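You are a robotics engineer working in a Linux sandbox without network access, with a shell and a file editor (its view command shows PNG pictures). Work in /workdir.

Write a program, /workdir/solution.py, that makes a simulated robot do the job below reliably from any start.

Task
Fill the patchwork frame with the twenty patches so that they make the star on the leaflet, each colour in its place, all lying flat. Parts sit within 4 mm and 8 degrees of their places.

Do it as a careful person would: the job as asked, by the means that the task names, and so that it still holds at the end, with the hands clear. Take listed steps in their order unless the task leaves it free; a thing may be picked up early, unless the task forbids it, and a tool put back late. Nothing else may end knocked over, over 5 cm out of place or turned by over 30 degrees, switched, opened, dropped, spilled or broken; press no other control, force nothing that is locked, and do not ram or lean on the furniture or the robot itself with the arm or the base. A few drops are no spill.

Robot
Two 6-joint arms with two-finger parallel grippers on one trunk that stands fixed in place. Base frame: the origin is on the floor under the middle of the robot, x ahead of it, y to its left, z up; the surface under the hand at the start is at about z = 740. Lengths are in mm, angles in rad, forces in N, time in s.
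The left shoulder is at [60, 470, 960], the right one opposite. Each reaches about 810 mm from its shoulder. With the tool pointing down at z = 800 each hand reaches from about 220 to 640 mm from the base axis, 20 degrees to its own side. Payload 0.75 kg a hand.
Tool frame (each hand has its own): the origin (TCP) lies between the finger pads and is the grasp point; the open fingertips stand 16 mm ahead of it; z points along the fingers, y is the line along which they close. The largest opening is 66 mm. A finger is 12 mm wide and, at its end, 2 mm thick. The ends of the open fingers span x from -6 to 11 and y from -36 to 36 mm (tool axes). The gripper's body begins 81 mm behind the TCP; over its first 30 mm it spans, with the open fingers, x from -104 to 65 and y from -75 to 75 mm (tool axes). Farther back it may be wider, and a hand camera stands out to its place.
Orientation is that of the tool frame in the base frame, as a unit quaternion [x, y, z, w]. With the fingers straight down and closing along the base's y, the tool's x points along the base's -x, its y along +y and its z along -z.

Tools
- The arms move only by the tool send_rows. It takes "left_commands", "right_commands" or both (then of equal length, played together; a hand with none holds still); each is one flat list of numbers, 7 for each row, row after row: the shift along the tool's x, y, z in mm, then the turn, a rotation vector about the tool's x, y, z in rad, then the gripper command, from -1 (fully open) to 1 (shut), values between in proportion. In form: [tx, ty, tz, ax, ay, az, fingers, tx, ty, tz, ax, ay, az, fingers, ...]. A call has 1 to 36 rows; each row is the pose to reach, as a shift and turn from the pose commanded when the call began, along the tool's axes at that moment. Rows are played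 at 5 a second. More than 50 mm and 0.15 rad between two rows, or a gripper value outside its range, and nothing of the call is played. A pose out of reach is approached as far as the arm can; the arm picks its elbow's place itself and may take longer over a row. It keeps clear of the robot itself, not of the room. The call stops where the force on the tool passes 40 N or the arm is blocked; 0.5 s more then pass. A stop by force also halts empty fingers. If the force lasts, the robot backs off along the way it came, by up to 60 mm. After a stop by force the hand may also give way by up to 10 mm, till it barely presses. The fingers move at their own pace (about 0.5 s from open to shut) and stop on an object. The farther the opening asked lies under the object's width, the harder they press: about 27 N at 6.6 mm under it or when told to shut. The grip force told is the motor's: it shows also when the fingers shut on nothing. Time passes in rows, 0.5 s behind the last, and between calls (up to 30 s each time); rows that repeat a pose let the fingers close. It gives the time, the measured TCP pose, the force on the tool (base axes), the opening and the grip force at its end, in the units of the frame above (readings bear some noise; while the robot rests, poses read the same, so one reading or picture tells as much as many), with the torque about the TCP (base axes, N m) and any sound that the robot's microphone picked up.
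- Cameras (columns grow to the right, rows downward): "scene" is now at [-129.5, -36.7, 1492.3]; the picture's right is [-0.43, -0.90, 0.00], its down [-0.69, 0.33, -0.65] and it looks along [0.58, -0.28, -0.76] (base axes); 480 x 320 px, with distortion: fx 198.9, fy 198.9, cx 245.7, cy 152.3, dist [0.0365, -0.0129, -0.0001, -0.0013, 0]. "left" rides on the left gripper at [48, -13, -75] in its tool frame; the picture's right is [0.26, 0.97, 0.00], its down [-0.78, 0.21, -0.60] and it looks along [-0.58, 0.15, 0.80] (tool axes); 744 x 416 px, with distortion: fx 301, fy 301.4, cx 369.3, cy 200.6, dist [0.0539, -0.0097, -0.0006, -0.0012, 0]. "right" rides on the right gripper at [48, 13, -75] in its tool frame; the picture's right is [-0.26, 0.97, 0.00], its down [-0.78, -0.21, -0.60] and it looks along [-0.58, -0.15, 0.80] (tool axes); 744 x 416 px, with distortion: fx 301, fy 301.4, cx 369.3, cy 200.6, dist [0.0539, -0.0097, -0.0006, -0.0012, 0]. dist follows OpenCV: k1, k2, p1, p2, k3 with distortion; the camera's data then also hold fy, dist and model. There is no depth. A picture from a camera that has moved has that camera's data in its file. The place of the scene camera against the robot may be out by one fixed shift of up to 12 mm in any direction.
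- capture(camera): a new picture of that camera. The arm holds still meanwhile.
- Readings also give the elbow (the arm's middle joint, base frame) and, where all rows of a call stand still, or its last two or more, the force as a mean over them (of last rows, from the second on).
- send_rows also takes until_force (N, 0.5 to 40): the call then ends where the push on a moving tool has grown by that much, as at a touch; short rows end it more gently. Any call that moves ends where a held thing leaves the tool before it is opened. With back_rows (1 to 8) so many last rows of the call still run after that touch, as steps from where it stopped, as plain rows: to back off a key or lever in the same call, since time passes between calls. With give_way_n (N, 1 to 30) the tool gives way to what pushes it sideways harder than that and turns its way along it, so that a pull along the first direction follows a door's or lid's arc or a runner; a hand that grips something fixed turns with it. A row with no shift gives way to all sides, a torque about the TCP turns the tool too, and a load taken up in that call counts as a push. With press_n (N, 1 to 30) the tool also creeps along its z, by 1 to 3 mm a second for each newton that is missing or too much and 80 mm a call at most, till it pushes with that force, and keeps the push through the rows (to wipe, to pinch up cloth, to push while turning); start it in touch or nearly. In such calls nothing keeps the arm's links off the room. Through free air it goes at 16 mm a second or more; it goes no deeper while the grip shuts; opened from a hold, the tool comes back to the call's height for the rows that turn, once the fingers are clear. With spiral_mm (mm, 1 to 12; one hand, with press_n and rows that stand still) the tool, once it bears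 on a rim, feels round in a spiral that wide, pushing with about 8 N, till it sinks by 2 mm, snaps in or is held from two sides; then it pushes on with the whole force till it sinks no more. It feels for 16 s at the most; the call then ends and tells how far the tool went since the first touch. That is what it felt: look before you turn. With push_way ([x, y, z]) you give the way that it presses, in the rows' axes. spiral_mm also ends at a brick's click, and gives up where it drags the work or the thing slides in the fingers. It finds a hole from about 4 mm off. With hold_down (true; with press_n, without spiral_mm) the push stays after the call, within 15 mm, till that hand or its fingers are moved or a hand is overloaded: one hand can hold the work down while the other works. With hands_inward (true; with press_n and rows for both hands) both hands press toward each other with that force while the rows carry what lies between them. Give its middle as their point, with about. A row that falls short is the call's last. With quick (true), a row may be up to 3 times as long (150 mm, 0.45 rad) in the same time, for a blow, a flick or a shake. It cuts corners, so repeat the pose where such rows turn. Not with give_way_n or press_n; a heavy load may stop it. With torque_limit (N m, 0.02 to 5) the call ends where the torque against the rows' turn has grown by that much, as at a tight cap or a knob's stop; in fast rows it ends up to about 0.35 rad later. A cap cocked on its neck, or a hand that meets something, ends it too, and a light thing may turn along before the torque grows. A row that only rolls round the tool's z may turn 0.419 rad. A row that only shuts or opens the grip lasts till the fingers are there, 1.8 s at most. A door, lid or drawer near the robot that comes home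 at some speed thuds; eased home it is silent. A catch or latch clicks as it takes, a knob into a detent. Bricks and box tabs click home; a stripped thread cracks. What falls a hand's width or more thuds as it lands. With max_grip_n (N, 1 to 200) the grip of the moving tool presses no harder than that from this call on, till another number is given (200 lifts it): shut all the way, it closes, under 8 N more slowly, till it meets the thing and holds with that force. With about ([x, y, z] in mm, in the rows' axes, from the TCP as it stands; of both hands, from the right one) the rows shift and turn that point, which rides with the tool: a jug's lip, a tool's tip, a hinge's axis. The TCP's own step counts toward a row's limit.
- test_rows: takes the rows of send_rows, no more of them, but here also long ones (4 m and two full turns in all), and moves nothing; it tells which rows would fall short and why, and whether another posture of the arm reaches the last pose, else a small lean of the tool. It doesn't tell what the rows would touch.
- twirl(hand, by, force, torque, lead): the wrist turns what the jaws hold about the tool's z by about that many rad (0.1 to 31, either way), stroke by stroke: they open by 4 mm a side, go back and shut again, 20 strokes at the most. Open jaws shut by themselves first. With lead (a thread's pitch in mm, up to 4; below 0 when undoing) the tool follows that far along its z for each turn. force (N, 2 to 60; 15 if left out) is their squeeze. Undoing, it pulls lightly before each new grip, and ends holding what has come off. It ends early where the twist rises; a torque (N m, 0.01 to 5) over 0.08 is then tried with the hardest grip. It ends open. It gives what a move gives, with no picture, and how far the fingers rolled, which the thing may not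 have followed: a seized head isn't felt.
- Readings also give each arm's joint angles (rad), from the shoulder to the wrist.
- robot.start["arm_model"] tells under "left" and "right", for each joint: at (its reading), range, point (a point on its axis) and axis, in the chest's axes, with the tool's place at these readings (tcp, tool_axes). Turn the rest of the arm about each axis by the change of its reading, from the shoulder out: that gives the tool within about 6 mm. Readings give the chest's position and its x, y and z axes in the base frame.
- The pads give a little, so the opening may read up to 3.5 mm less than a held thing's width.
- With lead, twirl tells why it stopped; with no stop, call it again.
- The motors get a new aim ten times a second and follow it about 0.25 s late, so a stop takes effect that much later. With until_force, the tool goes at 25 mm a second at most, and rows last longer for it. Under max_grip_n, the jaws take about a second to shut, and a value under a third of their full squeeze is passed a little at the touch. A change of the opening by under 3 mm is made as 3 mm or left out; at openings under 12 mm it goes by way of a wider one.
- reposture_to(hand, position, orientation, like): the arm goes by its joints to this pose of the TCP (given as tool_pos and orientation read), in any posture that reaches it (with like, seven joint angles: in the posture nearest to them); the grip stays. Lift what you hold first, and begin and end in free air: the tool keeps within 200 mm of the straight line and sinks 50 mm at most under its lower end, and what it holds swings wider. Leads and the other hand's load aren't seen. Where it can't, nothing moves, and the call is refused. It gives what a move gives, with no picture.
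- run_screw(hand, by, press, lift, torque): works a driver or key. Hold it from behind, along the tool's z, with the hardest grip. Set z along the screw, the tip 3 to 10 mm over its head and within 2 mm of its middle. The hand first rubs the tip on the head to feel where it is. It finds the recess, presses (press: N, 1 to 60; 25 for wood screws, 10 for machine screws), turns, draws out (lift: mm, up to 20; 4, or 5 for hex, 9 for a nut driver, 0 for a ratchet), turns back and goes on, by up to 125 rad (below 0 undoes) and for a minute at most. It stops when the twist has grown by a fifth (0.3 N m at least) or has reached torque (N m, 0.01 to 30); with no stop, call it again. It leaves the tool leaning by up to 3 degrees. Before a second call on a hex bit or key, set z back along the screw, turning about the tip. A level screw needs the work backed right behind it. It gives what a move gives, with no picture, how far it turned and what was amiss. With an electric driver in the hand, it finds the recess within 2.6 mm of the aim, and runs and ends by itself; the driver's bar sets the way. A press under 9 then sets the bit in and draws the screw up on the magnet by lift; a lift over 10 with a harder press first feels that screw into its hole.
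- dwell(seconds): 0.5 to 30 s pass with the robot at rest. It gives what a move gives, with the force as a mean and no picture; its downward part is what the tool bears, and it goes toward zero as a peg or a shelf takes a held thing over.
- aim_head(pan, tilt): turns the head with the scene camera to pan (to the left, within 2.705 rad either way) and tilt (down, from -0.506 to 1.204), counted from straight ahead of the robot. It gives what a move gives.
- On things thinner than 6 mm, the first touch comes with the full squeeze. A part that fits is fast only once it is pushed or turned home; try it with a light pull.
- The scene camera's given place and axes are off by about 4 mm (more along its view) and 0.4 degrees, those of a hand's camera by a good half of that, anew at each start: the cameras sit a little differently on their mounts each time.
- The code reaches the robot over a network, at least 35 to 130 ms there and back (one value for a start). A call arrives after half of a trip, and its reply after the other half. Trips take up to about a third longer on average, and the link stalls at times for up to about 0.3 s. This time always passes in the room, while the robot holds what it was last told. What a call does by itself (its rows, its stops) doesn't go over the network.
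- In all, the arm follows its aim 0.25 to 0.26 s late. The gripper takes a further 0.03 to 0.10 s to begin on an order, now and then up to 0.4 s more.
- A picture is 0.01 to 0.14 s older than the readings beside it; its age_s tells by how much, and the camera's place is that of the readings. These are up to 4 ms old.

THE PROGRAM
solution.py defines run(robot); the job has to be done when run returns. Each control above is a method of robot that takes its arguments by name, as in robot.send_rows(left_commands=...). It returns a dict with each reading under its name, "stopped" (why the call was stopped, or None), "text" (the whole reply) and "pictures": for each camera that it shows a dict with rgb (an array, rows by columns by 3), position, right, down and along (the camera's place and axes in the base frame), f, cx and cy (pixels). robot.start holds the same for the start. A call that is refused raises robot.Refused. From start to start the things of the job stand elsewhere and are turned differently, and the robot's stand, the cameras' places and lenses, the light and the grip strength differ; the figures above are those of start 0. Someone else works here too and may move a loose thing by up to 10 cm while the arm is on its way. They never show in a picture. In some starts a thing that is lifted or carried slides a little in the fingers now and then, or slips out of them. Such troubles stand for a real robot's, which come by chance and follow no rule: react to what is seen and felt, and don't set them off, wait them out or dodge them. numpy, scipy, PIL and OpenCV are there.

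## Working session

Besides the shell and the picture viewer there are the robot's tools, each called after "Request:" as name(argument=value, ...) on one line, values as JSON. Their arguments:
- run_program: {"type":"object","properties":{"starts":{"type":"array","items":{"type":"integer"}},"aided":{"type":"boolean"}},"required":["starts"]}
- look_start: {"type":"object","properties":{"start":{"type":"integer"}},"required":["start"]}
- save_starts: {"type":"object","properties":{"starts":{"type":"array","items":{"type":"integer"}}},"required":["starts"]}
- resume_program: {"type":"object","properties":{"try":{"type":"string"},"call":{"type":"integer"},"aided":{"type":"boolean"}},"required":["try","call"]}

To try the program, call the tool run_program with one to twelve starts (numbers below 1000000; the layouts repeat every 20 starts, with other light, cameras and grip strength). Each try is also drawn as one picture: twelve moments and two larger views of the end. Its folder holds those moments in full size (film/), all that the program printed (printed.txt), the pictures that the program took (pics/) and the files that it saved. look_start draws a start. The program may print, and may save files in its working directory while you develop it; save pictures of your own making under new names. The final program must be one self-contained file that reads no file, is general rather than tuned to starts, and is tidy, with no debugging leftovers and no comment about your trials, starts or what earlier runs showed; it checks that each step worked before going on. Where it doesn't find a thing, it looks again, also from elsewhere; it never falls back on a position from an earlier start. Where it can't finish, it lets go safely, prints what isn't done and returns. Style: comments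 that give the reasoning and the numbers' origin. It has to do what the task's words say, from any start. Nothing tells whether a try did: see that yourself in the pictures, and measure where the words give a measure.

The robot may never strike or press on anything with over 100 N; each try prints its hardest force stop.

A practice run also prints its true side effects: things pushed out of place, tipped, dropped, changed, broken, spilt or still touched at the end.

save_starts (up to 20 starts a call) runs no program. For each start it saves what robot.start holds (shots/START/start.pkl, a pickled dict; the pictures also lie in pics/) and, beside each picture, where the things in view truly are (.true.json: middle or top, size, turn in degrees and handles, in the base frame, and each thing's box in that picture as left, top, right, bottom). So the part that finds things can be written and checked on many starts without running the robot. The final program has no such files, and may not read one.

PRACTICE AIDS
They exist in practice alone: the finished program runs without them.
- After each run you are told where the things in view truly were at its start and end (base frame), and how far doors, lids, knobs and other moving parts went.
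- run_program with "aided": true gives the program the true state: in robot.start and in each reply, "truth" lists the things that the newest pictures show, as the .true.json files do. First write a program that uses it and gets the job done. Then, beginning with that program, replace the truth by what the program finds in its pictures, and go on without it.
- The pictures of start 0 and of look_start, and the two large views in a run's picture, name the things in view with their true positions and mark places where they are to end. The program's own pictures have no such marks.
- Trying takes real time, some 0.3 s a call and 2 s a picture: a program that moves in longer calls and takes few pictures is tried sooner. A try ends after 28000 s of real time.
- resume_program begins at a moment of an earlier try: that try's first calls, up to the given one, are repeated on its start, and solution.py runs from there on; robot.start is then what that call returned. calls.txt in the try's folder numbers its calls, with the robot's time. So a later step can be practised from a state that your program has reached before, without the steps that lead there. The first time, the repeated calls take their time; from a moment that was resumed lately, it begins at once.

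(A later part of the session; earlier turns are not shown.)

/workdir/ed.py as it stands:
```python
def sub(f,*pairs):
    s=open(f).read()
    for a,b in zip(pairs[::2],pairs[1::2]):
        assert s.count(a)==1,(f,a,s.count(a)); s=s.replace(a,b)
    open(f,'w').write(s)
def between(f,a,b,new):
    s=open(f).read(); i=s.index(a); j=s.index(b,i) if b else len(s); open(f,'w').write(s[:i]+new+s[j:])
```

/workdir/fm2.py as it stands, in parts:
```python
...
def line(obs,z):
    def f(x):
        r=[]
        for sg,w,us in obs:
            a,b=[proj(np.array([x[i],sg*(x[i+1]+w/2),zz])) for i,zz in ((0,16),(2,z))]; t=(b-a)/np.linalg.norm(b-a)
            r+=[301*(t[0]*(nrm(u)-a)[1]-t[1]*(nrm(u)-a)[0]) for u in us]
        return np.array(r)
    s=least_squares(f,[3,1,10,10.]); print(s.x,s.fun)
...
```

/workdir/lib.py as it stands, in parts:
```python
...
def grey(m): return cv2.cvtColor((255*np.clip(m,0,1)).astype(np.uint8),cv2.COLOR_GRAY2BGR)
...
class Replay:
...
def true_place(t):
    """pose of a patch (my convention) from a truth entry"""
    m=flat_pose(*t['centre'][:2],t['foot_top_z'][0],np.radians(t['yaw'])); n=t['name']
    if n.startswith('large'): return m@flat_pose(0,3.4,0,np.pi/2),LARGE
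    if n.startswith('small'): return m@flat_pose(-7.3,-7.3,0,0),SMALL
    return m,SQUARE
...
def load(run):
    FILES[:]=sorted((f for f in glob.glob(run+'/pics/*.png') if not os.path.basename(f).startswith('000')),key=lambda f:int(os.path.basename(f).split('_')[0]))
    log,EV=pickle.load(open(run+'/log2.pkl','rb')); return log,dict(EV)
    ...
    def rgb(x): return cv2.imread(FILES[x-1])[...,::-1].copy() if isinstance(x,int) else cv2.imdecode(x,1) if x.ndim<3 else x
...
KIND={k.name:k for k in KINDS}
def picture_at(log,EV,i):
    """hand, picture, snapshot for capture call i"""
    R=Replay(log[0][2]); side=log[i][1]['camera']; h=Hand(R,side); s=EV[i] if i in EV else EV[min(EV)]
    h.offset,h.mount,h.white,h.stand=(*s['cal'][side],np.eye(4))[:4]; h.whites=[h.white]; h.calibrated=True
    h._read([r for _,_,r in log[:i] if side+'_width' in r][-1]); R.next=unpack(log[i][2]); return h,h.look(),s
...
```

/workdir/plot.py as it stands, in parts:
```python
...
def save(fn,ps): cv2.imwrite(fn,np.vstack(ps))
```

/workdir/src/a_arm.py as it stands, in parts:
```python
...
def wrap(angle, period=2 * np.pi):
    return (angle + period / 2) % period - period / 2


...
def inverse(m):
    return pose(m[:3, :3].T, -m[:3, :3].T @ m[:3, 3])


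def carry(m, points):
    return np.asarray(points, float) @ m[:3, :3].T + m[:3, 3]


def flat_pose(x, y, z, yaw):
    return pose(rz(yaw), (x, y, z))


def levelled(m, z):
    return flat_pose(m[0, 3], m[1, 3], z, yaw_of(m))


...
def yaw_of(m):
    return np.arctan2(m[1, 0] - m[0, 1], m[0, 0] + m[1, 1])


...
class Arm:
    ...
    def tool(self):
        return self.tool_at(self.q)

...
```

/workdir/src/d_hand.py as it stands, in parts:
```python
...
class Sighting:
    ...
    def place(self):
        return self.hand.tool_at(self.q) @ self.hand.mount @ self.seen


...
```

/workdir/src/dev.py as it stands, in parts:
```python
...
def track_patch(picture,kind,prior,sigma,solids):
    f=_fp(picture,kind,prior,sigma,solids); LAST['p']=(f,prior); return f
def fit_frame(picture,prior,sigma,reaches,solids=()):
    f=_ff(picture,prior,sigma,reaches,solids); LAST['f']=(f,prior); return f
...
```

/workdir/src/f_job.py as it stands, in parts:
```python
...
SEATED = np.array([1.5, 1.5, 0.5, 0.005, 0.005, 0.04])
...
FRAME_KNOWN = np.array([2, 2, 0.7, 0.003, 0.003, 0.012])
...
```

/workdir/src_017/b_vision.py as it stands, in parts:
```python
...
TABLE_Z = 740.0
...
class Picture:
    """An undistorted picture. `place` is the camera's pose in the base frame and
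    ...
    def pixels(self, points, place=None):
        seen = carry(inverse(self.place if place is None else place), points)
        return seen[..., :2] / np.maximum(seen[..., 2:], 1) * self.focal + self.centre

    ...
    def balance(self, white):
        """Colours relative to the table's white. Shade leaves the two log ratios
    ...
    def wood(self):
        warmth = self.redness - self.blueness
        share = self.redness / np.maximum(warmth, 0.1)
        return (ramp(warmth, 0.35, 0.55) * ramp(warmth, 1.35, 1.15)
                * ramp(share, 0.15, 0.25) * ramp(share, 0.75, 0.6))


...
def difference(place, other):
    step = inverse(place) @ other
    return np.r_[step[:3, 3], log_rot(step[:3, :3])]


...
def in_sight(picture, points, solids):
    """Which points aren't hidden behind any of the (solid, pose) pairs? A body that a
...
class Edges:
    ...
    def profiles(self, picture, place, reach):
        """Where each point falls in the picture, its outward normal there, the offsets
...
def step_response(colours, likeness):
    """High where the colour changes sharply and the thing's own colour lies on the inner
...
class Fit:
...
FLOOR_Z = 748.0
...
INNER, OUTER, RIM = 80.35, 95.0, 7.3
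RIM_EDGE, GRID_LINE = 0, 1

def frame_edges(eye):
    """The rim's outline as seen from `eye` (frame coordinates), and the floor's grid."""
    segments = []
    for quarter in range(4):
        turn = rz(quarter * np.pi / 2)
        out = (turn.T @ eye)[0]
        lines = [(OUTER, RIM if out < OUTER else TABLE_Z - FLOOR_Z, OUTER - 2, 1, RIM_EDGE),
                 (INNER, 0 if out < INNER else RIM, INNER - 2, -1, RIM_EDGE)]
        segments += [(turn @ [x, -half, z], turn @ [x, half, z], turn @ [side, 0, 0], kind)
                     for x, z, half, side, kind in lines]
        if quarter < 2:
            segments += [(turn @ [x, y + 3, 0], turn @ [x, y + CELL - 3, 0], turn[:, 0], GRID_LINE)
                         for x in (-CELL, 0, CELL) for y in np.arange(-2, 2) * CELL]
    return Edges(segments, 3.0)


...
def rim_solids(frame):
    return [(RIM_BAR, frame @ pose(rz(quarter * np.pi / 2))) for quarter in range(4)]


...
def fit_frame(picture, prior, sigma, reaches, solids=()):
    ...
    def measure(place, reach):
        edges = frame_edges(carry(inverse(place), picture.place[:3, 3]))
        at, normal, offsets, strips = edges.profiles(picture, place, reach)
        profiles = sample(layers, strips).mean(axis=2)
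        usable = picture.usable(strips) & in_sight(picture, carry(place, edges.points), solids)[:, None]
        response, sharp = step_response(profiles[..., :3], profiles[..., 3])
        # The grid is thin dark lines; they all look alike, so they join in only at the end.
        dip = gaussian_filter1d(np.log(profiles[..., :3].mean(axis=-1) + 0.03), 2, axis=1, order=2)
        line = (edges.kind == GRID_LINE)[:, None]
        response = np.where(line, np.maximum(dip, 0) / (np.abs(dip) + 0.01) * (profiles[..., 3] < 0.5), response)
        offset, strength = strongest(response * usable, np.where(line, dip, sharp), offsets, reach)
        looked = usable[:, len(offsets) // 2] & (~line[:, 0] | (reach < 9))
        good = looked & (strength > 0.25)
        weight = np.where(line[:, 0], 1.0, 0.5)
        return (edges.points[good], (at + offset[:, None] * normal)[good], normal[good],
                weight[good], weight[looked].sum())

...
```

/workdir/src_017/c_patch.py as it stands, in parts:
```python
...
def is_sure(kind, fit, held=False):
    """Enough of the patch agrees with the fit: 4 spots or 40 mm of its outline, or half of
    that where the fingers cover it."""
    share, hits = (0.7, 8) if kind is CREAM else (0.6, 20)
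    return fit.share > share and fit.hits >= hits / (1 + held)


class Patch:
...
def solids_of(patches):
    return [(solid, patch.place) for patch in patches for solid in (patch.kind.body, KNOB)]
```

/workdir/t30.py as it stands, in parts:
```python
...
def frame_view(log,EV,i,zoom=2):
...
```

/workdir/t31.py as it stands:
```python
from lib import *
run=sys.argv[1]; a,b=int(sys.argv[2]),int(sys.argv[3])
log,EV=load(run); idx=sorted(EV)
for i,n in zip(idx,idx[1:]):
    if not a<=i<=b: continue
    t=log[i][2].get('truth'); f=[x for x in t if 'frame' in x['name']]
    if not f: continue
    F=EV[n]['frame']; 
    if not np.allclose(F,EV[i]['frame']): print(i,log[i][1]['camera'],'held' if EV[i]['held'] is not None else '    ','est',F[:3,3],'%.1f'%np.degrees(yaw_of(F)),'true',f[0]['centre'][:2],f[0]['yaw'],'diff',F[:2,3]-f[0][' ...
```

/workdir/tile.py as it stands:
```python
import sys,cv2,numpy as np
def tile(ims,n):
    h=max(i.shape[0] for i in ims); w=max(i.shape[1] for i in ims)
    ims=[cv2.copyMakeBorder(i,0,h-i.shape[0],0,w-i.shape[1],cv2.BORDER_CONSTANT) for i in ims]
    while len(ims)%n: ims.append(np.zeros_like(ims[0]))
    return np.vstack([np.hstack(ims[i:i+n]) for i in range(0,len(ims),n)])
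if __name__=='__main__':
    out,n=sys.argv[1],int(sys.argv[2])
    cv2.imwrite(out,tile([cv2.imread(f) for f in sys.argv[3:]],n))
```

View /workdir/v/a.png

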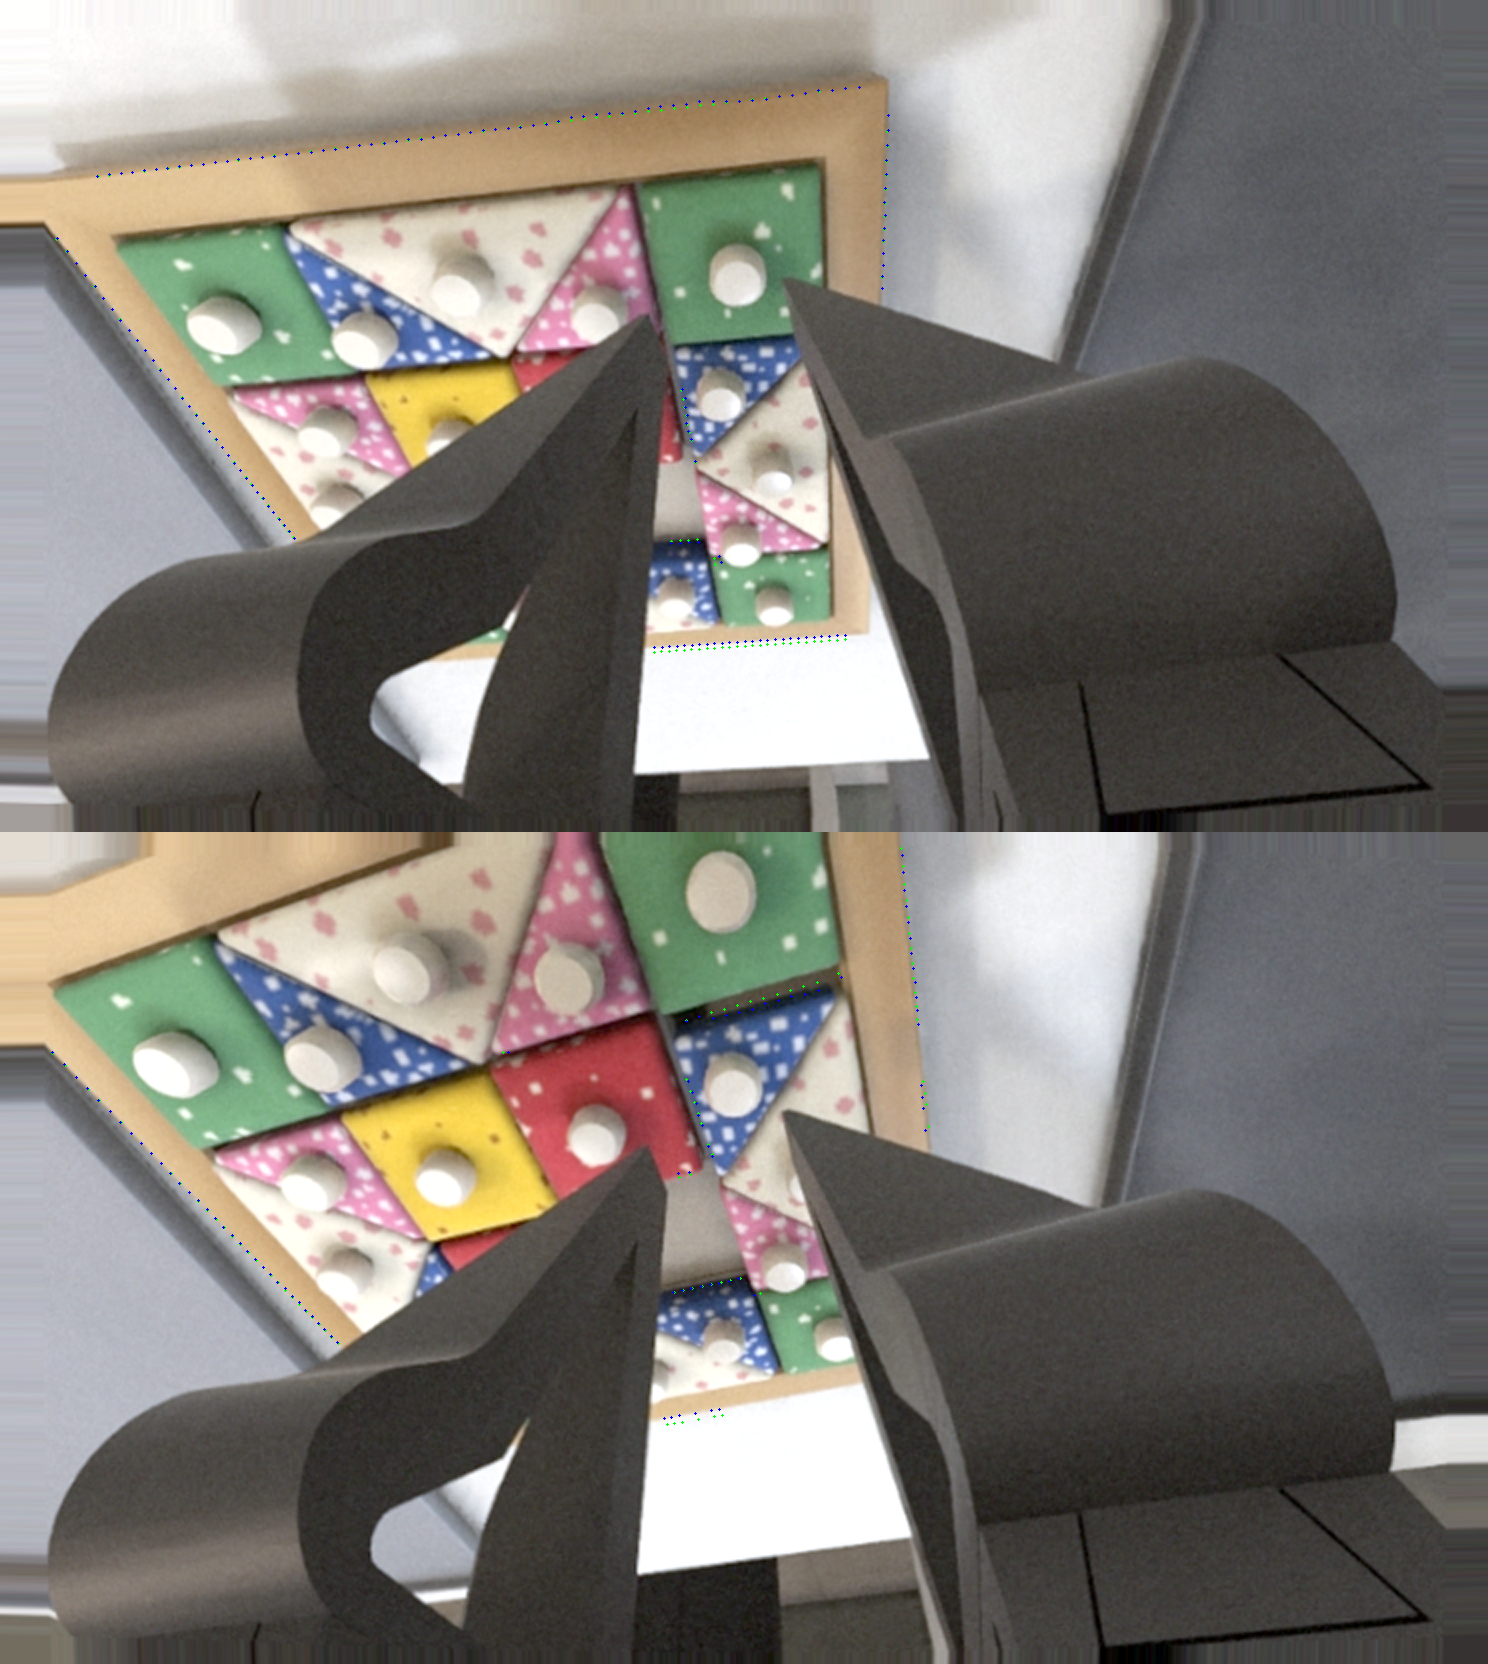

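```bash
cd /workdir; export OMP_NUM_THREADS=1 OPENBLAS_NUM_THREADS=1; cat > t45.py <<'E'
from t30 import *
log,EV=load('runs/018_start46')
im=frame_view(log,EV,596,zoom=5)
h,p,s=picture_at(log,EV,596)
print(carry(inverse(s['frame']),p.place[:3,3]))
w=cv2.resize(grey(p.wood()),None,fx=5,fy=5)
cv2.imwrite('v/a.png',np.vstack([im[100:480,900:2350],w[100:480,900:2350]]))
E
python3 t45.py; python3 t31.py runs/018_start46 500 853 | awk '{print $1,$2,$3,$(NF-2),$(NF-1),$NF}' | paste - - - - | head -30
```

```text
596 0.6329787234042553 110 [-1.99  1.02 -0.01  0.    0.   -0.01] [0.11 0.17 0.28]
[117.05 -66.4  142.54]
508 right held [ 4.49 -1.24]	515 right est [ 4.96 -1.25]	525 right held [ 4.54 -1.22]	532 right est [ 3.65 -1.58]
542 right held [ 4.56 -1.14]	547 right est [ 4.57 -0.98]	557 right held [ 5.59 -0.38]	563 right est [ 4.35 -0.99]
569 right held [ 4.29 -1.09]	573 right est [ 4.41 -0.81]	579 right held 4.41 -0.8 ]	585 right est [ 4.36 -0.93]
592 right held [ 3.69 -1.99]	596 right est [ 1.68 -0.98]	602 right held 0.81 -1. ]	607 right est 0.67 -0.9 ]
613 right held [ 1.78 -0.93]	617 right est [ 0.56 -1.24]	623 right held [ 0.74 -1.09]	627 right est diff [-0.49 -0.79]
633 right held [ 1.64 -1.21]	637 right est [ 0.65 -0.98]	644 right held [ 0.83 -0.93]	650 right est 0.92 -0.9 ]
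657 right held [ 0.7 -0.9]	660 right est [ 0.98 -0.98]	666 right held [ 1.49 -1.02]	670 right est [ 0.7 -0.87]
676 right held [ 0.6 -0.95]	680 right est diff [-0.06 -0.66]	690 right est diff [-0.82 -0.77]	696 right held [ 1.75 -1.27]
701 right est [ 0.72 -0.96]	707 right held [ 0.76 -0.92]	712 right est [ 0.74 -1.43]	719 right held [ 1.66 -1.13]
723 right est [ 0.78 -1.19]	729 right held [ 0.71 -0.84]	733 right est diff [-0.11 -1.16]	739 right held [ 0.74 -1.03]
744 right est [ 0.38 -0.88]	750 right held [ 0.6 -0.89]	755 right est [ 0.61 -1.13]	761 right held [ 0.32 -0.78]
765 right est diff [-0.06 -0.96]	771 right held [ 0.43 -0.86]	776 right est [ 1. -0.99]	782 right held [ 2.67 -1.47]
786 right est [ 1.61 -1.67]	793 right held [ 2.14 -1.28]	798 right est [ 4.56 -1.13]	805 right held [ 4.28 -1.23]
812 right est [ 4.24 -1.31]	819 right held [ 4.79 -1.26]	824 right est [ 4.88 -1.43]	835 right held [ 5.28 -0.56]
844 right est [ 4.49 -1.22]	846 right est [ 4.68 -1.01]	848 right est [ 3.87 -1.34]	850 right est [ 5.99 -0.49]
```

View /workdir/v/a.png

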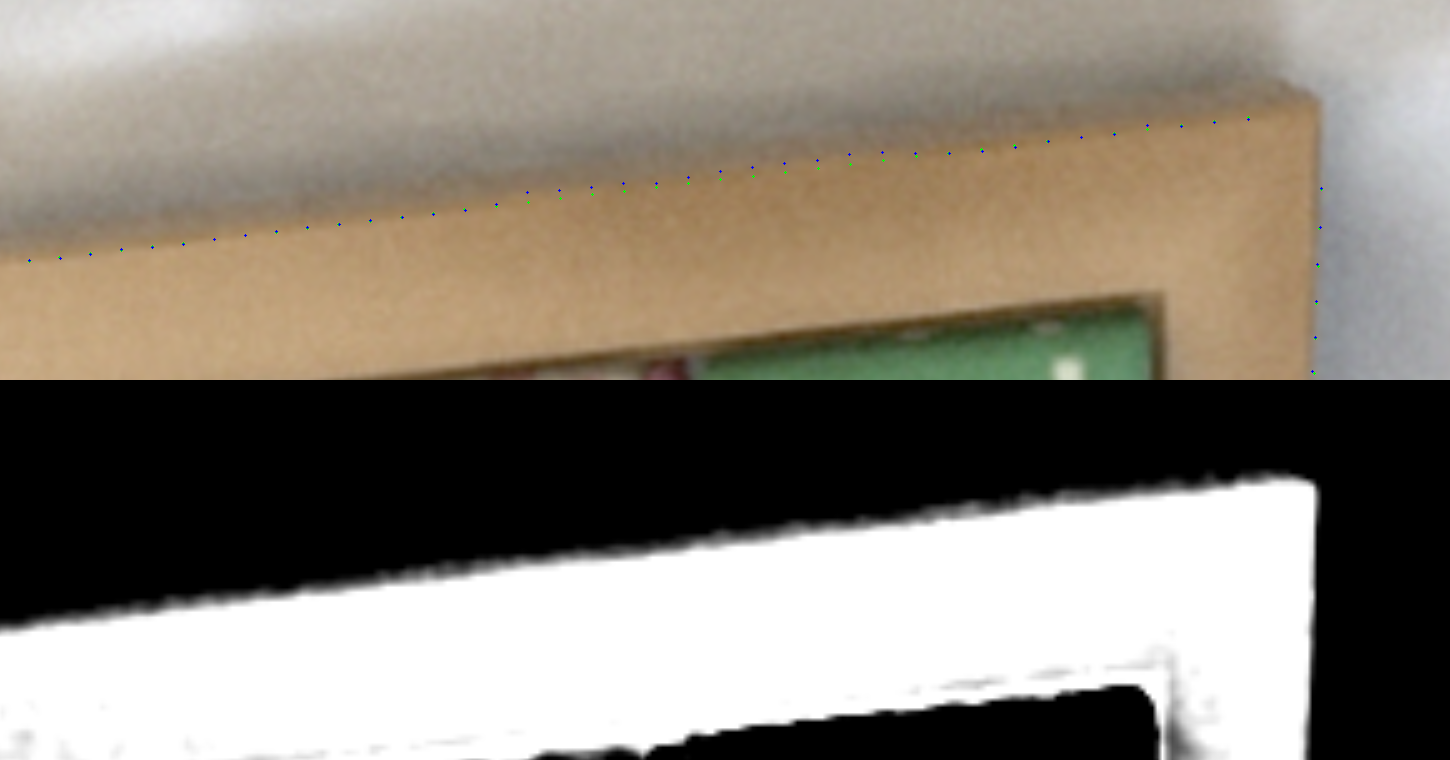

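```bash
cd /workdir; export OMP_NUM_THREADS=1 OPENBLAS_NUM_THREADS=1; nproc; cat fin.py; cat > t46.py <<'E'
# dataset: pictures of the frame with patches in it, and a reference frame pose from the patches + truth
from lib import *
import lib
from multiprocessing import Pool
def one(run):
    log,EV=load(run); out=[]; idx=sorted(EV)
    yaws=[yaw_of(EV[i]['frame']) for i in idx]
    for i in idx:
        if log[i][0]!='capture' or log[i][1]['camera']=='scene': continue
        s=EV[i]; F=s['frame']
        inside=[k for k,(n,pl) in enumerate(s['patches']) if np.abs((inverse(F)@pl)[:2,3]).max()<INNER and k!=s['held']]
        t=log[i][2].get('truth'); f=[x for x in t if 'frame' in x['name']]
        if len(inside)<2 or not f: continue
        h,p,s=picture_at(log,EV,i)
        if np.linalg.norm((p.place-F)[:2,3])>200: continue
        P=[Patch(KIND[n],pl if k!=s['held'] else h.tool@s['in_hand']) for k,(n,pl) in enumerate(s['patches'])]
        Q=[P[k] for k in inside]+([P[s['held']]] if s['held'] is not None else [])
        T=[true_place(x) for x in t if 'frame' not in x['name'] and any(w in x['name'] for w in ('square','large','small','triangle'))]
        g=F[:2,3]-f[0]['centre'][:2]; ds=[]
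        for k in inside:
            q=P[k]
            if np.linalg.norm((q.place-p.place)[:3,3])>220: continue
            m=[a for a,sh in T if sh is q.kind.shape and np.linalg.norm(a[:2,3]+g-q.place[:2,3])<8 and abs(a[2,3]-748)<1.5]
            if not m: continue
            fit=track_patch(p,q.kind,levelled(q.place,F[2,3]),2*SEATED,[e for e in solids_of(Q)+rim_solids(F) if e[1] is not q.place])
            if is_sure(q.kind,fit) and fit.share>.8: ds.append(np.r_[fit.place[:2,3]-m[0][:2,3],fit.place[2,3]])
        if len(ds)<3: continue
        d=np.median(ds,axis=0); near=[y for y in yaws if abs(y-yaw_of(F))<.03]
        out.append((i,flat_pose(*(f[0]['centre'][:2]+d[:2]),np.median([EV[j]['frame'][2,3] for j in idx]),np.median(near)),len(ds),np.std(ds,axis=0),[(q.kind.name,q.place) for q in Q]))
    return run,out
if __name__=='__main__':
    with Pool(4) as pool: R=dict(pool.map(one,sorted(glob.glob('runs/018_*'))))
    pickle.dump(R,open('fref.pkl','wb'))
    for r,o in R.items(): print(r,len(o),np.median([x[3] for x in o],axis=0))
E
time python3 t46.py
```

```text
1
from lib import *
def devs(t):
    f=[x for x in t if 'frame' in x['name']][0]; F=flat_pose(*f['centre'][:2],748,wrap(np.radians(f['yaw']),np.pi/2)); C=star(); out=[]
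    for x in t:
        if 'patch' in x['name'] and 'frame' not in x['name']:
            m,shape=true_place(x); r=inverse(F)@m
            c=min((c for c in C if c.kind.shape is shape),key=lambda c:np.linalg.norm((c.place-r)[:2,3]))
            out.append((c.kind.name,(r-c.place)[:2,3],np.degrees(wrap(yaw_of(r)-yaw_of(c.place),c.kind.period)),x['foot_top_z'][0],x['tilt']))
    return out
if __name__=='__main__':
  for run in sys.argv[1:]:
    log,EV=load(run); t=[r['truth'] for n,k,r in log if r.get('truth') and len(r['truth'])>12][-1]; d=devs(t)
    n=np.array([np.linalg.norm(x[1]) for x in d]); print(run,len(d),'max %.1f mean %.1f yaw %.0f'%(n.max(),n.mean(),max(abs(x[2]) for x in d)),'mean shift',np.mean([x[1] for x in d],axis=0),d[n.argmax()][:2],set(x[3:] for x in d))
runs/018_start25 33 [0.56 0.55 0.2 ]
runs/018_start34 38 [0.27 0.42 0.24]
runs/018_start40 28 [0.3  0.4  0.28]
runs/018_start41 29 [0.56 0.46 0.22]
runs/018_start42 40 [0.31 0.3  0.25]
runs/018_start43 30 [0.61 0.59 0.22]
runs/018_start44 33 [0.42 0.39 0.21]
runs/018_start46 103 [0.55 0.53 0.34]
runs/018_start47 35 [0.93 0.58 0.23]
runs/018_start48 36 [0.61 0.58 0.23]
runs/018_start49 31 [0.43 0.4  0.23]
runs/018_start57 65 [0.46 0.5  0.21]
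real	3m55.526s
user	7m17.931s
sys	0m2.138s
```

```bash
cd /workdir; export OMP_NUM_THREADS=1 OPENBLAS_NUM_THREADS=1; cat > t47.py <<'E'
# cache pictures for quick frame-fit experiments
from lib import *
R=pickle.load(open('fref.pkl','rb')); D=[]
for run,o in R.items():
    log,EV=load(run)
    for i,F,n,sd,Q in (o if len(o)<45 else o[:30]+o[30::4]):
        h,p,s=picture_at(log,EV,i)
        D.append(dict(run=run,i=i,F=F,n=n,Q=Q,place=p.place,focal=p.focal,centre=p.centre,colour=p.colour.astype(np.float16),clear=np.packbits(p.clear),held=s['held'] is not None,prior=s['frame']))
pickle.dump(D,open('/tmp/fds.pkl','wb')); print(len(D))
E
time python3 t47.py; cat > fd.py <<'E'
from lib import *
import lib
D=pickle.load(open('/tmp/fds.pkl','rb'))
def pic(d):
    p=Picture.__new__(Picture); p.place,p.focal,p.centre=d['place'],d['focal'],d['centre']; p.rgb=d['colour'].astype(np.float32); p.shape=p.rgb.shape[:2]
    p.clear=np.unpackbits(d['clear'])[:p.shape[0]*p.shape[1]].reshape(p.shape).astype(bool); p.balance(np.ones(3)); return p
def sol(d): return solids_of([Patch(KIND[n],pl) for n,pl in d['Q']])
E
cat > t48.py <<'E'
from fd import *
rows=[]
fe=lib.fit_edges
for d in D:
    p=pic(d); rec={}
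    def spy(picture,prior,sigma,measure,reaches): rec['r']=measure(prior,6)
    lib.fit_edges=spy; lib.fit_frame(p,d['F'],FRAME_KNOWN,(6,),sol(d))
    pts,found,normal,w,_=rec['r']
    if not len(pts): continue
    F=d['F']; at=p.pixels(carry(F,pts)); miss=((found-at)*normal).sum(1); eye=carry(inverse(F),p.place[:3,3])
    m=np.abs(pts[:,:2]); ax=np.where((m.max(1)>80),m.argmax(1),np.where(np.abs(wrap(pts[:,0],40))<.01,0,1)); sg=np.sign(pts[np.arange(len(pts)),ax]+1e-6)
    out=np.zeros_like(pts); out[np.arange(len(pts)),ax]=sg
    per=((p.pixels(carry(F,pts+out))-at)*normal).sum(1)
    cls=np.where(m.max(1)>94,np.where(pts[:,2]>0,0,1),np.where(m.max(1)>80,np.where(pts[:,2]>0,2,3),4))
    slope=((eye-pts)*out).sum(1)/(eye[2]-pts[:,2])
    near=np.array([min([np.linalg.norm(carry(F,q)[:2]-pl[:2,3]) for n,pl in d['Q']]) for q in pts])
    for c in range(5):
        for a in (0,1):
            for s_ in (-1,1):
                k=(cls==c)&(ax==a)&(sg==s_)
                if k.sum()>=5: rows.append((c,np.median(slope[k]),np.median(miss[k]/per[k]),k.sum(),np.median(near[k])))
rows=np.array(rows); np.save('/tmp/rows.npy',rows)
for c,name in enumerate(['outer top','outer foot','inner top','inner foot','grid']):
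    for a,b in ((-9,-1),(-1,-.6),(-.6,-.3),(-.3,-.1),(-.1,0),(0,.1),(.1,.2),(.2,.3),(.3,.6),(.6,9)):
        k=(rows[:,0]==c)&(rows[:,1]>=a)&(rows[:,1]<b)
        if k.sum()>3: print(name,a,b,k.sum(),'pts %.0f'%rows[k,3].mean(),np.percentile(rows[k,2],[5,25,50,75,95]))
E
time python3 t48.py
```

```text
421
outer top -9 -1 298 pts 22 [-0.75 -0.24  0.14  0.55  1.11]
outer top -1 -0.6 497 pts 23 [-0.83 -0.28 -0.    0.28  0.75]
outer top -0.6 -0.3 280 pts 24 [-0.56 -0.16  0.06  0.35  0.83]
outer top -0.3 -0.1 120 pts 25 [-0.84 -0.4  -0.07  0.26  0.79]
outer top -0.1 0 26 pts 37 [-1.17 -0.59 -0.26  0.08  0.38]
outer foot 0 0.1 25 pts 38 [-1.67 -0.94 -0.79 -0.08  0.62]
outer foot 0.3 0.6 6 pts 28 [-2.77 -1.66 -1.56 -1.37 -1.18]
inner top 0 0.1 28 pts 30 [-1.22 -0.33 -0.06  0.13  0.6 ]
inner top 0.1 0.2 27 pts 36 [-0.76 -0.08  0.16  0.63  1.23]
inner top 0.2 0.3 7 pts 39 [-0.57 -0.24  0.    0.61  1.2 ]
inner top 0.3 0.6 5 pts 41 [1.06 1.13 1.7  1.7  1.76]
inner top 0.6 9 6 pts 33 [0.38 0.48 0.7  1.14 1.32]
inner foot -1 -0.6 10 pts 12 [-0.54 -0.42 -0.2  -0.11  0.31]
inner foot -0.3 -0.1 19 pts 16 [-0.81 -0.26 -0.13 -0.03  1.37]
inner foot -0.1 0 49 pts 23 [-0.64 -0.08  0.27  0.6   0.98]
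grid -9 -1 22 pts 19 [-0.71  0.32  1.27  2.82  4.23]
grid -1 -0.6 162 pts 20 [-0.8  -0.2   0.34  0.95  3.56]
grid -0.6 -0.3 255 pts 18 [-0.71 -0.21  0.09  0.44  1.81]
grid -0.3 -0.1 232 pts 21 [-0.63 -0.21  0.05  0.47  1.08]
grid -0.1 0 127 pts 19 [-0.65 -0.28  0.12  0.47  1.19]
grid 0 0.1 88 pts 24 [-0.83 -0.38 -0.07  0.15  0.66]
grid 0.1 0.2 86 pts 19 [-1.44 -0.6  -0.24  0.07  0.68]
grid 0.2 0.3 62 pts 18 [-0.76 -0.38 -0.02  0.35  0.98]
grid 0.3 0.6 60 pts 18 [-0.83 -0.48 -0.18  0.14  0.68]
grid 0.6 9 14 pts 18 [-0.78 -0.54 -0.47  0.01  0.35]
real	0m26.350s
user	0m24.489s
sys	0m3.786s

real	0m24.610s
user	0m24.141s
sys	0m0.910s
```

```bash
cd /workdir; export OMP_NUM_THREADS=1 OPENBLAS_NUM_THREADS=1; cat > t49.py <<'E'
from fd import *
rng=np.random.default_rng(0); E=[]
for d in D:
    p=pic(d); F=d['F']; prior=F@flat_pose(*rng.normal(0,1,2),0,0)
    f=lib.fit_frame(p,prior,FRAME_KNOWN,(8,5,3),sol(d))
    E.append((*(f.place-F)[:2,3],f.share,f.hits,len(d['Q']),np.sqrt(np.linalg.eigvalsh(f.covariance[:2,:2])[-1]),int(d['run'][-2:]),d['i']))
E=np.array(E)
for r in set(E[:,6]): k=E[:,6]==r; E[k,:2]-=np.median(E[k,:2],axis=0)
e=np.hypot(E[:,0],E[:,1]); seen=(E[:,2]>.4)&(E[:,3]>25)
print('seen',seen.mean())
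for a,b in ((0,8),(8,15),(15,21)):
    k=(E[:,4]>=a)&(E[:,4]<b)&seen; print(a,b,k.sum(),'err',np.percentile(e[k],[50,75,90,97,100]),'share',np.percentile(E[k,2],[2,10,50]),'sd',np.percentile(E[k,5],[50,90,100]))
print(E[np.argsort(-e*seen)[:8]])
E
python3 t49.py
python3 - <<'E'
from ed import *
f='/workdir/src/b_vision.py'
sub(f,'RIM_EDGE, GRID_LINE = 0, 1','RIM_EDGE, RIM_FOOT, GRID_LINE = 0, 1, 2',
'''        lines = [(OUTER, RIM if out < OUTER else TABLE_Z - FLOOR_Z, OUTER - 2, 1, RIM_EDGE),
''','''        lines = [(OUTER, RIM, OUTER - 2, 1, RIM_EDGE) if out < OUTER else (OUTER, TABLE_Z - FLOOR_Z, OUTER - 2, 1, RIM_FOOT),
''',
'''        usable = picture.usable(strips) & in_sight(picture, carry(place, edges.points), solids)[:, None]
        response, sharp = step_response(profiles[..., :3], profiles[..., 3])
''','''        line = (edges.kind == GRID_LINE)[:, None]
        # The shade between patches looks like a grid line, so a line needs bare floor on both sides.
        beside = [in_sight(picture, carry(place, edges.points + side * line * edges.outward), solids) for side in (-4, 4)]
        usable = picture.usable(strips) & np.all(beside, axis=0)[:, None]
        response, sharp = step_response(profiles[..., :3], profiles[..., 3])
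''',
'''        line = (edges.kind == GRID_LINE)[:, None]
        response = np.where(line''','''        response = np.where(line''',
'''        looked = usable[:, len(offsets) // 2] & (~line[:, 0] | (reach < 9))
''','''        # The rim's foot fades into its own shadow, up to 2 mm early, so it drops out at the end.
        looked = usable[:, len(offsets) // 2] & (edges.kind != (RIM_FOOT if reach < 9 else GRID_LINE))
''')
E
python3 t49.py
```

```text
seen 0.9881235154394299
0 8 22 err [0.57 0.7  0.8  0.96 0.97] share [0.76 0.85 0.89] sd [0.11 0.13 0.19]
8 15 148 err [0.5  0.79 1.03 1.31 2.27] share [0.75 0.82 0.92] sd [0.11 0.15 0.37]
15 21 246 err [0.43 0.65 1.03 1.69 2.14] share [0.57 0.65 0.84] sd [0.15 0.35 0.97]
[[  0.21  -2.26   0.72  64.    13.     0.37  44.   401.  ]
 [  0.29   2.12   0.67 107.    19.     0.26  46.   652.  ]
 [ -0.23   2.11   0.75  78.    18.     0.33  48.   419.  ]
 [  1.91  -0.31   0.59  53.    18.     0.32  42.   508.  ]
 [ -1.34   1.33   0.63 140.    19.     0.22  46.   778.  ]
 [  0.22  -1.86   0.84 246.    20.     0.18  34.   529.  ]
 [  1.36   1.21   0.91 173.    13.     0.11  48.   317.  ]
 [  0.46  -1.71   0.8  219.    20.     0.18  34.   548.  ]]
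seen 0.9904988123515439
0 8 22 err [0.54 0.7  0.84 1.1  1.11] share [0.81 0.83 0.94] sd [0.13 0.17 0.25]
8 15 148 err [0.54 0.82 1.13 1.38 2.91] share [0.65 0.8  0.93] sd [0.13 0.22 2.  ]
15 21 247 err [0.39 0.6  0.9  1.43 2.31] share [0.56 0.66 0.9 ] sd [0.27 0.53 2.  ]
[[  0.17  -2.91   0.63  50.    13.     2.    44.   401.  ]
 [ -1.69   1.58   0.75  91.    15.     0.43  25.   400.  ]
 [  0.24  -2.01   0.97 246.    20.     0.18  34.   529.  ]
 [  0.47  -1.86   0.98 219.    20.     0.18  34.   548.  ]
 [ -1.39  -0.95   0.88 161.    10.     0.18  46.   342.  ]
 [  1.5    0.62   0.86 139.    19.     0.17  46.   778.  ]
 [ -1.32  -0.92   0.83 116.    10.     0.16  46.   335.  ]
 [ -1.5   -0.47   0.71  81.    17.     0.22  40.   534.  ]]
```

```bash
cd /workdir; export OMP_NUM_THREADS=1 OPENBLAS_NUM_THREADS=1; cat > t50.py <<'E'
from fd import *
for run,i in (('34',529),('34',548),('46',342),('46',778)):
    d=[d for d in D if d['run'].endswith(run) and d['i']==i][0]; p=pic(d); log,EV=load(d['run']); t=log[i][2]['truth']
    f=lib.fit_frame(p,d['F'],FRAME_KNOWN,(8,5,3),sol(d)); ft=[x for x in t if 'frame' in x['name']][0]
    print(run,i,log[i][1],'eye',carry(inverse(f.place),p.place[:3,3]),'fit-ref',difference(d['F'],f.place)*[1,1,1,57,57,57],'yaw',np.degrees(yaw_of(f.place)),ft['yaw'],'fit-true',f.place[:2,3]-ft['centre'][:2])
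    T=[true_place(x) for x in t if 'frame' not in x['name'] and 'patch' in x['name']]; g=f.place[:2,3]-ft['centre'][:2]
    Q=[Patch(KIND[n],pl) for n,pl in d['Q']]
    for q in Q:
        m=[a for a,sh in T if sh is q.kind.shape and np.linalg.norm(a[:2,3]+g-q.place[:2,3])<8]
        fit=track_patch(p,q.kind,levelled(q.place,f.place[2,3]),2*SEATED,[e for e in solids_of(Q)+rim_solids(f.place) if e[1] is not q.place])
        if m and is_sure(q.kind,fit): print('   ',q.kind.name,carry(inverse(f.place),fit.place[:3,3]),'dist %.0f'%np.linalg.norm((q.place-p.place)[:3,3]),'%.2f'%fit.share,'err',fit.place[:2,3]-m[0][:2,3]-g)
E
python3 t50.py
```

```text
34 529 {'camera': 'right'} eye [ -89.66 -142.88  169.85] fit-ref [-0.   -1.84  0.21  0.17  0.04 -0.1 ] yaw 5.9037633730745736 -84.0 fit-true [ 1.14 -1.45]
    yellow [-21.18 -20.13  -0.06] dist 222 0.91 err [0.01 1.8 ]
    green [-60.92 -59.45   0.08] dist 192 0.91 err [-0.48  1.6 ]
    blue [-53.48 -28.56  -0.2 ] dist 209 0.91 err [-0.28  1.59]
    green [ 59.87 -58.14   0.07] dist 242 0.86 err [-0.47  1.32]
    pink [-29.92 -52.85   0.07] dist 202 0.98 err [-0.3   0.86]
    red [ 19.72 -18.33  -0.09] dist 238 0.90 err [-0.49  0.8 ]
    pink [ 53.14 -27.26   0.11] dist 251 0.87 err [-0.84  0.37]
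    cream [ -0.58 -63.2    0.55] dist 209 1.00 err [-0.43  1.46]
    pink [27.15 53.66 -0.39] dist 287 0.82 err [-0.43  0.8 ]
    cream [64.4   1.72 -0.16] dist 272 1.00 err [-0.5   0.98]
    red [-22.28  22.91  -0.24] dist 248 0.88 err [-0.51  1.49]
    blue [ 28.15 -52.26   0.39] dist 226 0.89 err [-0.12  0.88]
    cream [-0.84 65.87 -0.15] dist 285 0.87 err [-0.25  1.06]
34 548 {'camera': 'right'} eye [ -91.47 -142.74  169.06] fit-ref [ 0.23 -1.72  0.14  0.17  0.06 -0.11] yaw 5.900708810712743 -84.0 fit-true [ 1.18 -1.43]
    yellow [-20.97 -18.88   0.04] dist 221 0.90 err [0.08 1.07]
    green [-60.96 -59.49   0.2 ] dist 191 0.92 err [-0.52  1.56]
    blue [-53.67 -28.61   0.22] dist 208 0.87 err [-0.47  1.52]
    green [ 59.82 -58.27   0.19] dist 242 0.92 err [-0.51  1.19]
    pink [-29.49 -50.36   0.17] dist 202 0.93 err [-0.13  0.38]
    red [ 19.54 -18.57   0.09] dist 237 0.82 err [-0.65  0.54]
    pink [ 53.05 -27.26   0.29] dist 251 0.87 err [-0.93  0.36]
    cream [ -0.57 -62.86   0.33] dist 208 1.00 err [-0.46  1.79]
    pink [27.13 53.25 -0.12] dist 285 0.89 err [-0.4   0.39]
    cream [64.03  1.55 -0.03] dist 271 1.00 err [-0.85  0.77]
    red [-22.36  22.66  -0.03] dist 246 0.88 err [-0.57  1.24]
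    blue [ 28.2  -52.23   0.44] dist 226 0.90 err [-0.08  0.92]
    cream [-0.86 65.56  0.08] dist 283 0.80 err [-0.24  0.74]
46 342 {'camera': 'right'} eye [-54.71 112.16 136.88] fit-ref [-1.11 -0.81  0.06  0.01 -0.03 -0.37] yaw -0.6795884059793307 -90.0 fit-true [ 4.07 -1.82]
    cream [-63.79   0.45   0.51] dist 177 1.00 err [0.62 1.21]
    blue [-27.95  53.26   0.32] dist 152 0.98 err [0.98 0.89]
    green [-60.41  60.16   0.34] dist 147 0.97 err [ 1.31 -0.13]
    green [ 61.94 -60.06  -0.14] dist 248 0.86 err [ 1.23 -0.79]
    pink [-52.83  28.65   0.44] dist 160 0.96 err [1.21 0.97]
46 778 {'camera': 'right'} eye [106.38 -87.9  142.86] fit-ref [-0.5   0.69 -0.22  0.02 -0.1   0.22] yaw -0.08010027615231599 -90.0 fit-true [ 4.39 -1.41]
    cream [64.86  1.67 -0.01] dist 174 0.94 err [ 0.46 -0.42]
    blue [54.13 30.19 -0.21] dist 193 0.97 err [ 0.47 -0.18]
    red [-20.55  21.8   -0.24] dist 221 0.98 err [-0.52  1.83]
    cream [-64.21   0.86   0.19] dist 241 0.83 err [ 0.19 -0.05]
    blue [ 24.7  -51.3    0.13] dist 168 0.93 err [ 0.33 -0.63]
    green [ 61.03 -60.54  -0.04] dist 152 0.96 err [-0.05 -0.62]
    pink [-53.28  29.19  -0.23] dist 246 0.99 err [-0.54  0.96]
    pink [-29.25 -50.6    0.04] dist 200 0.96 err [-0.02  0.14]
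    red [ 21.75 -19.1   -0.05] dist 180 0.92 err [-0.28 -0.13]
```

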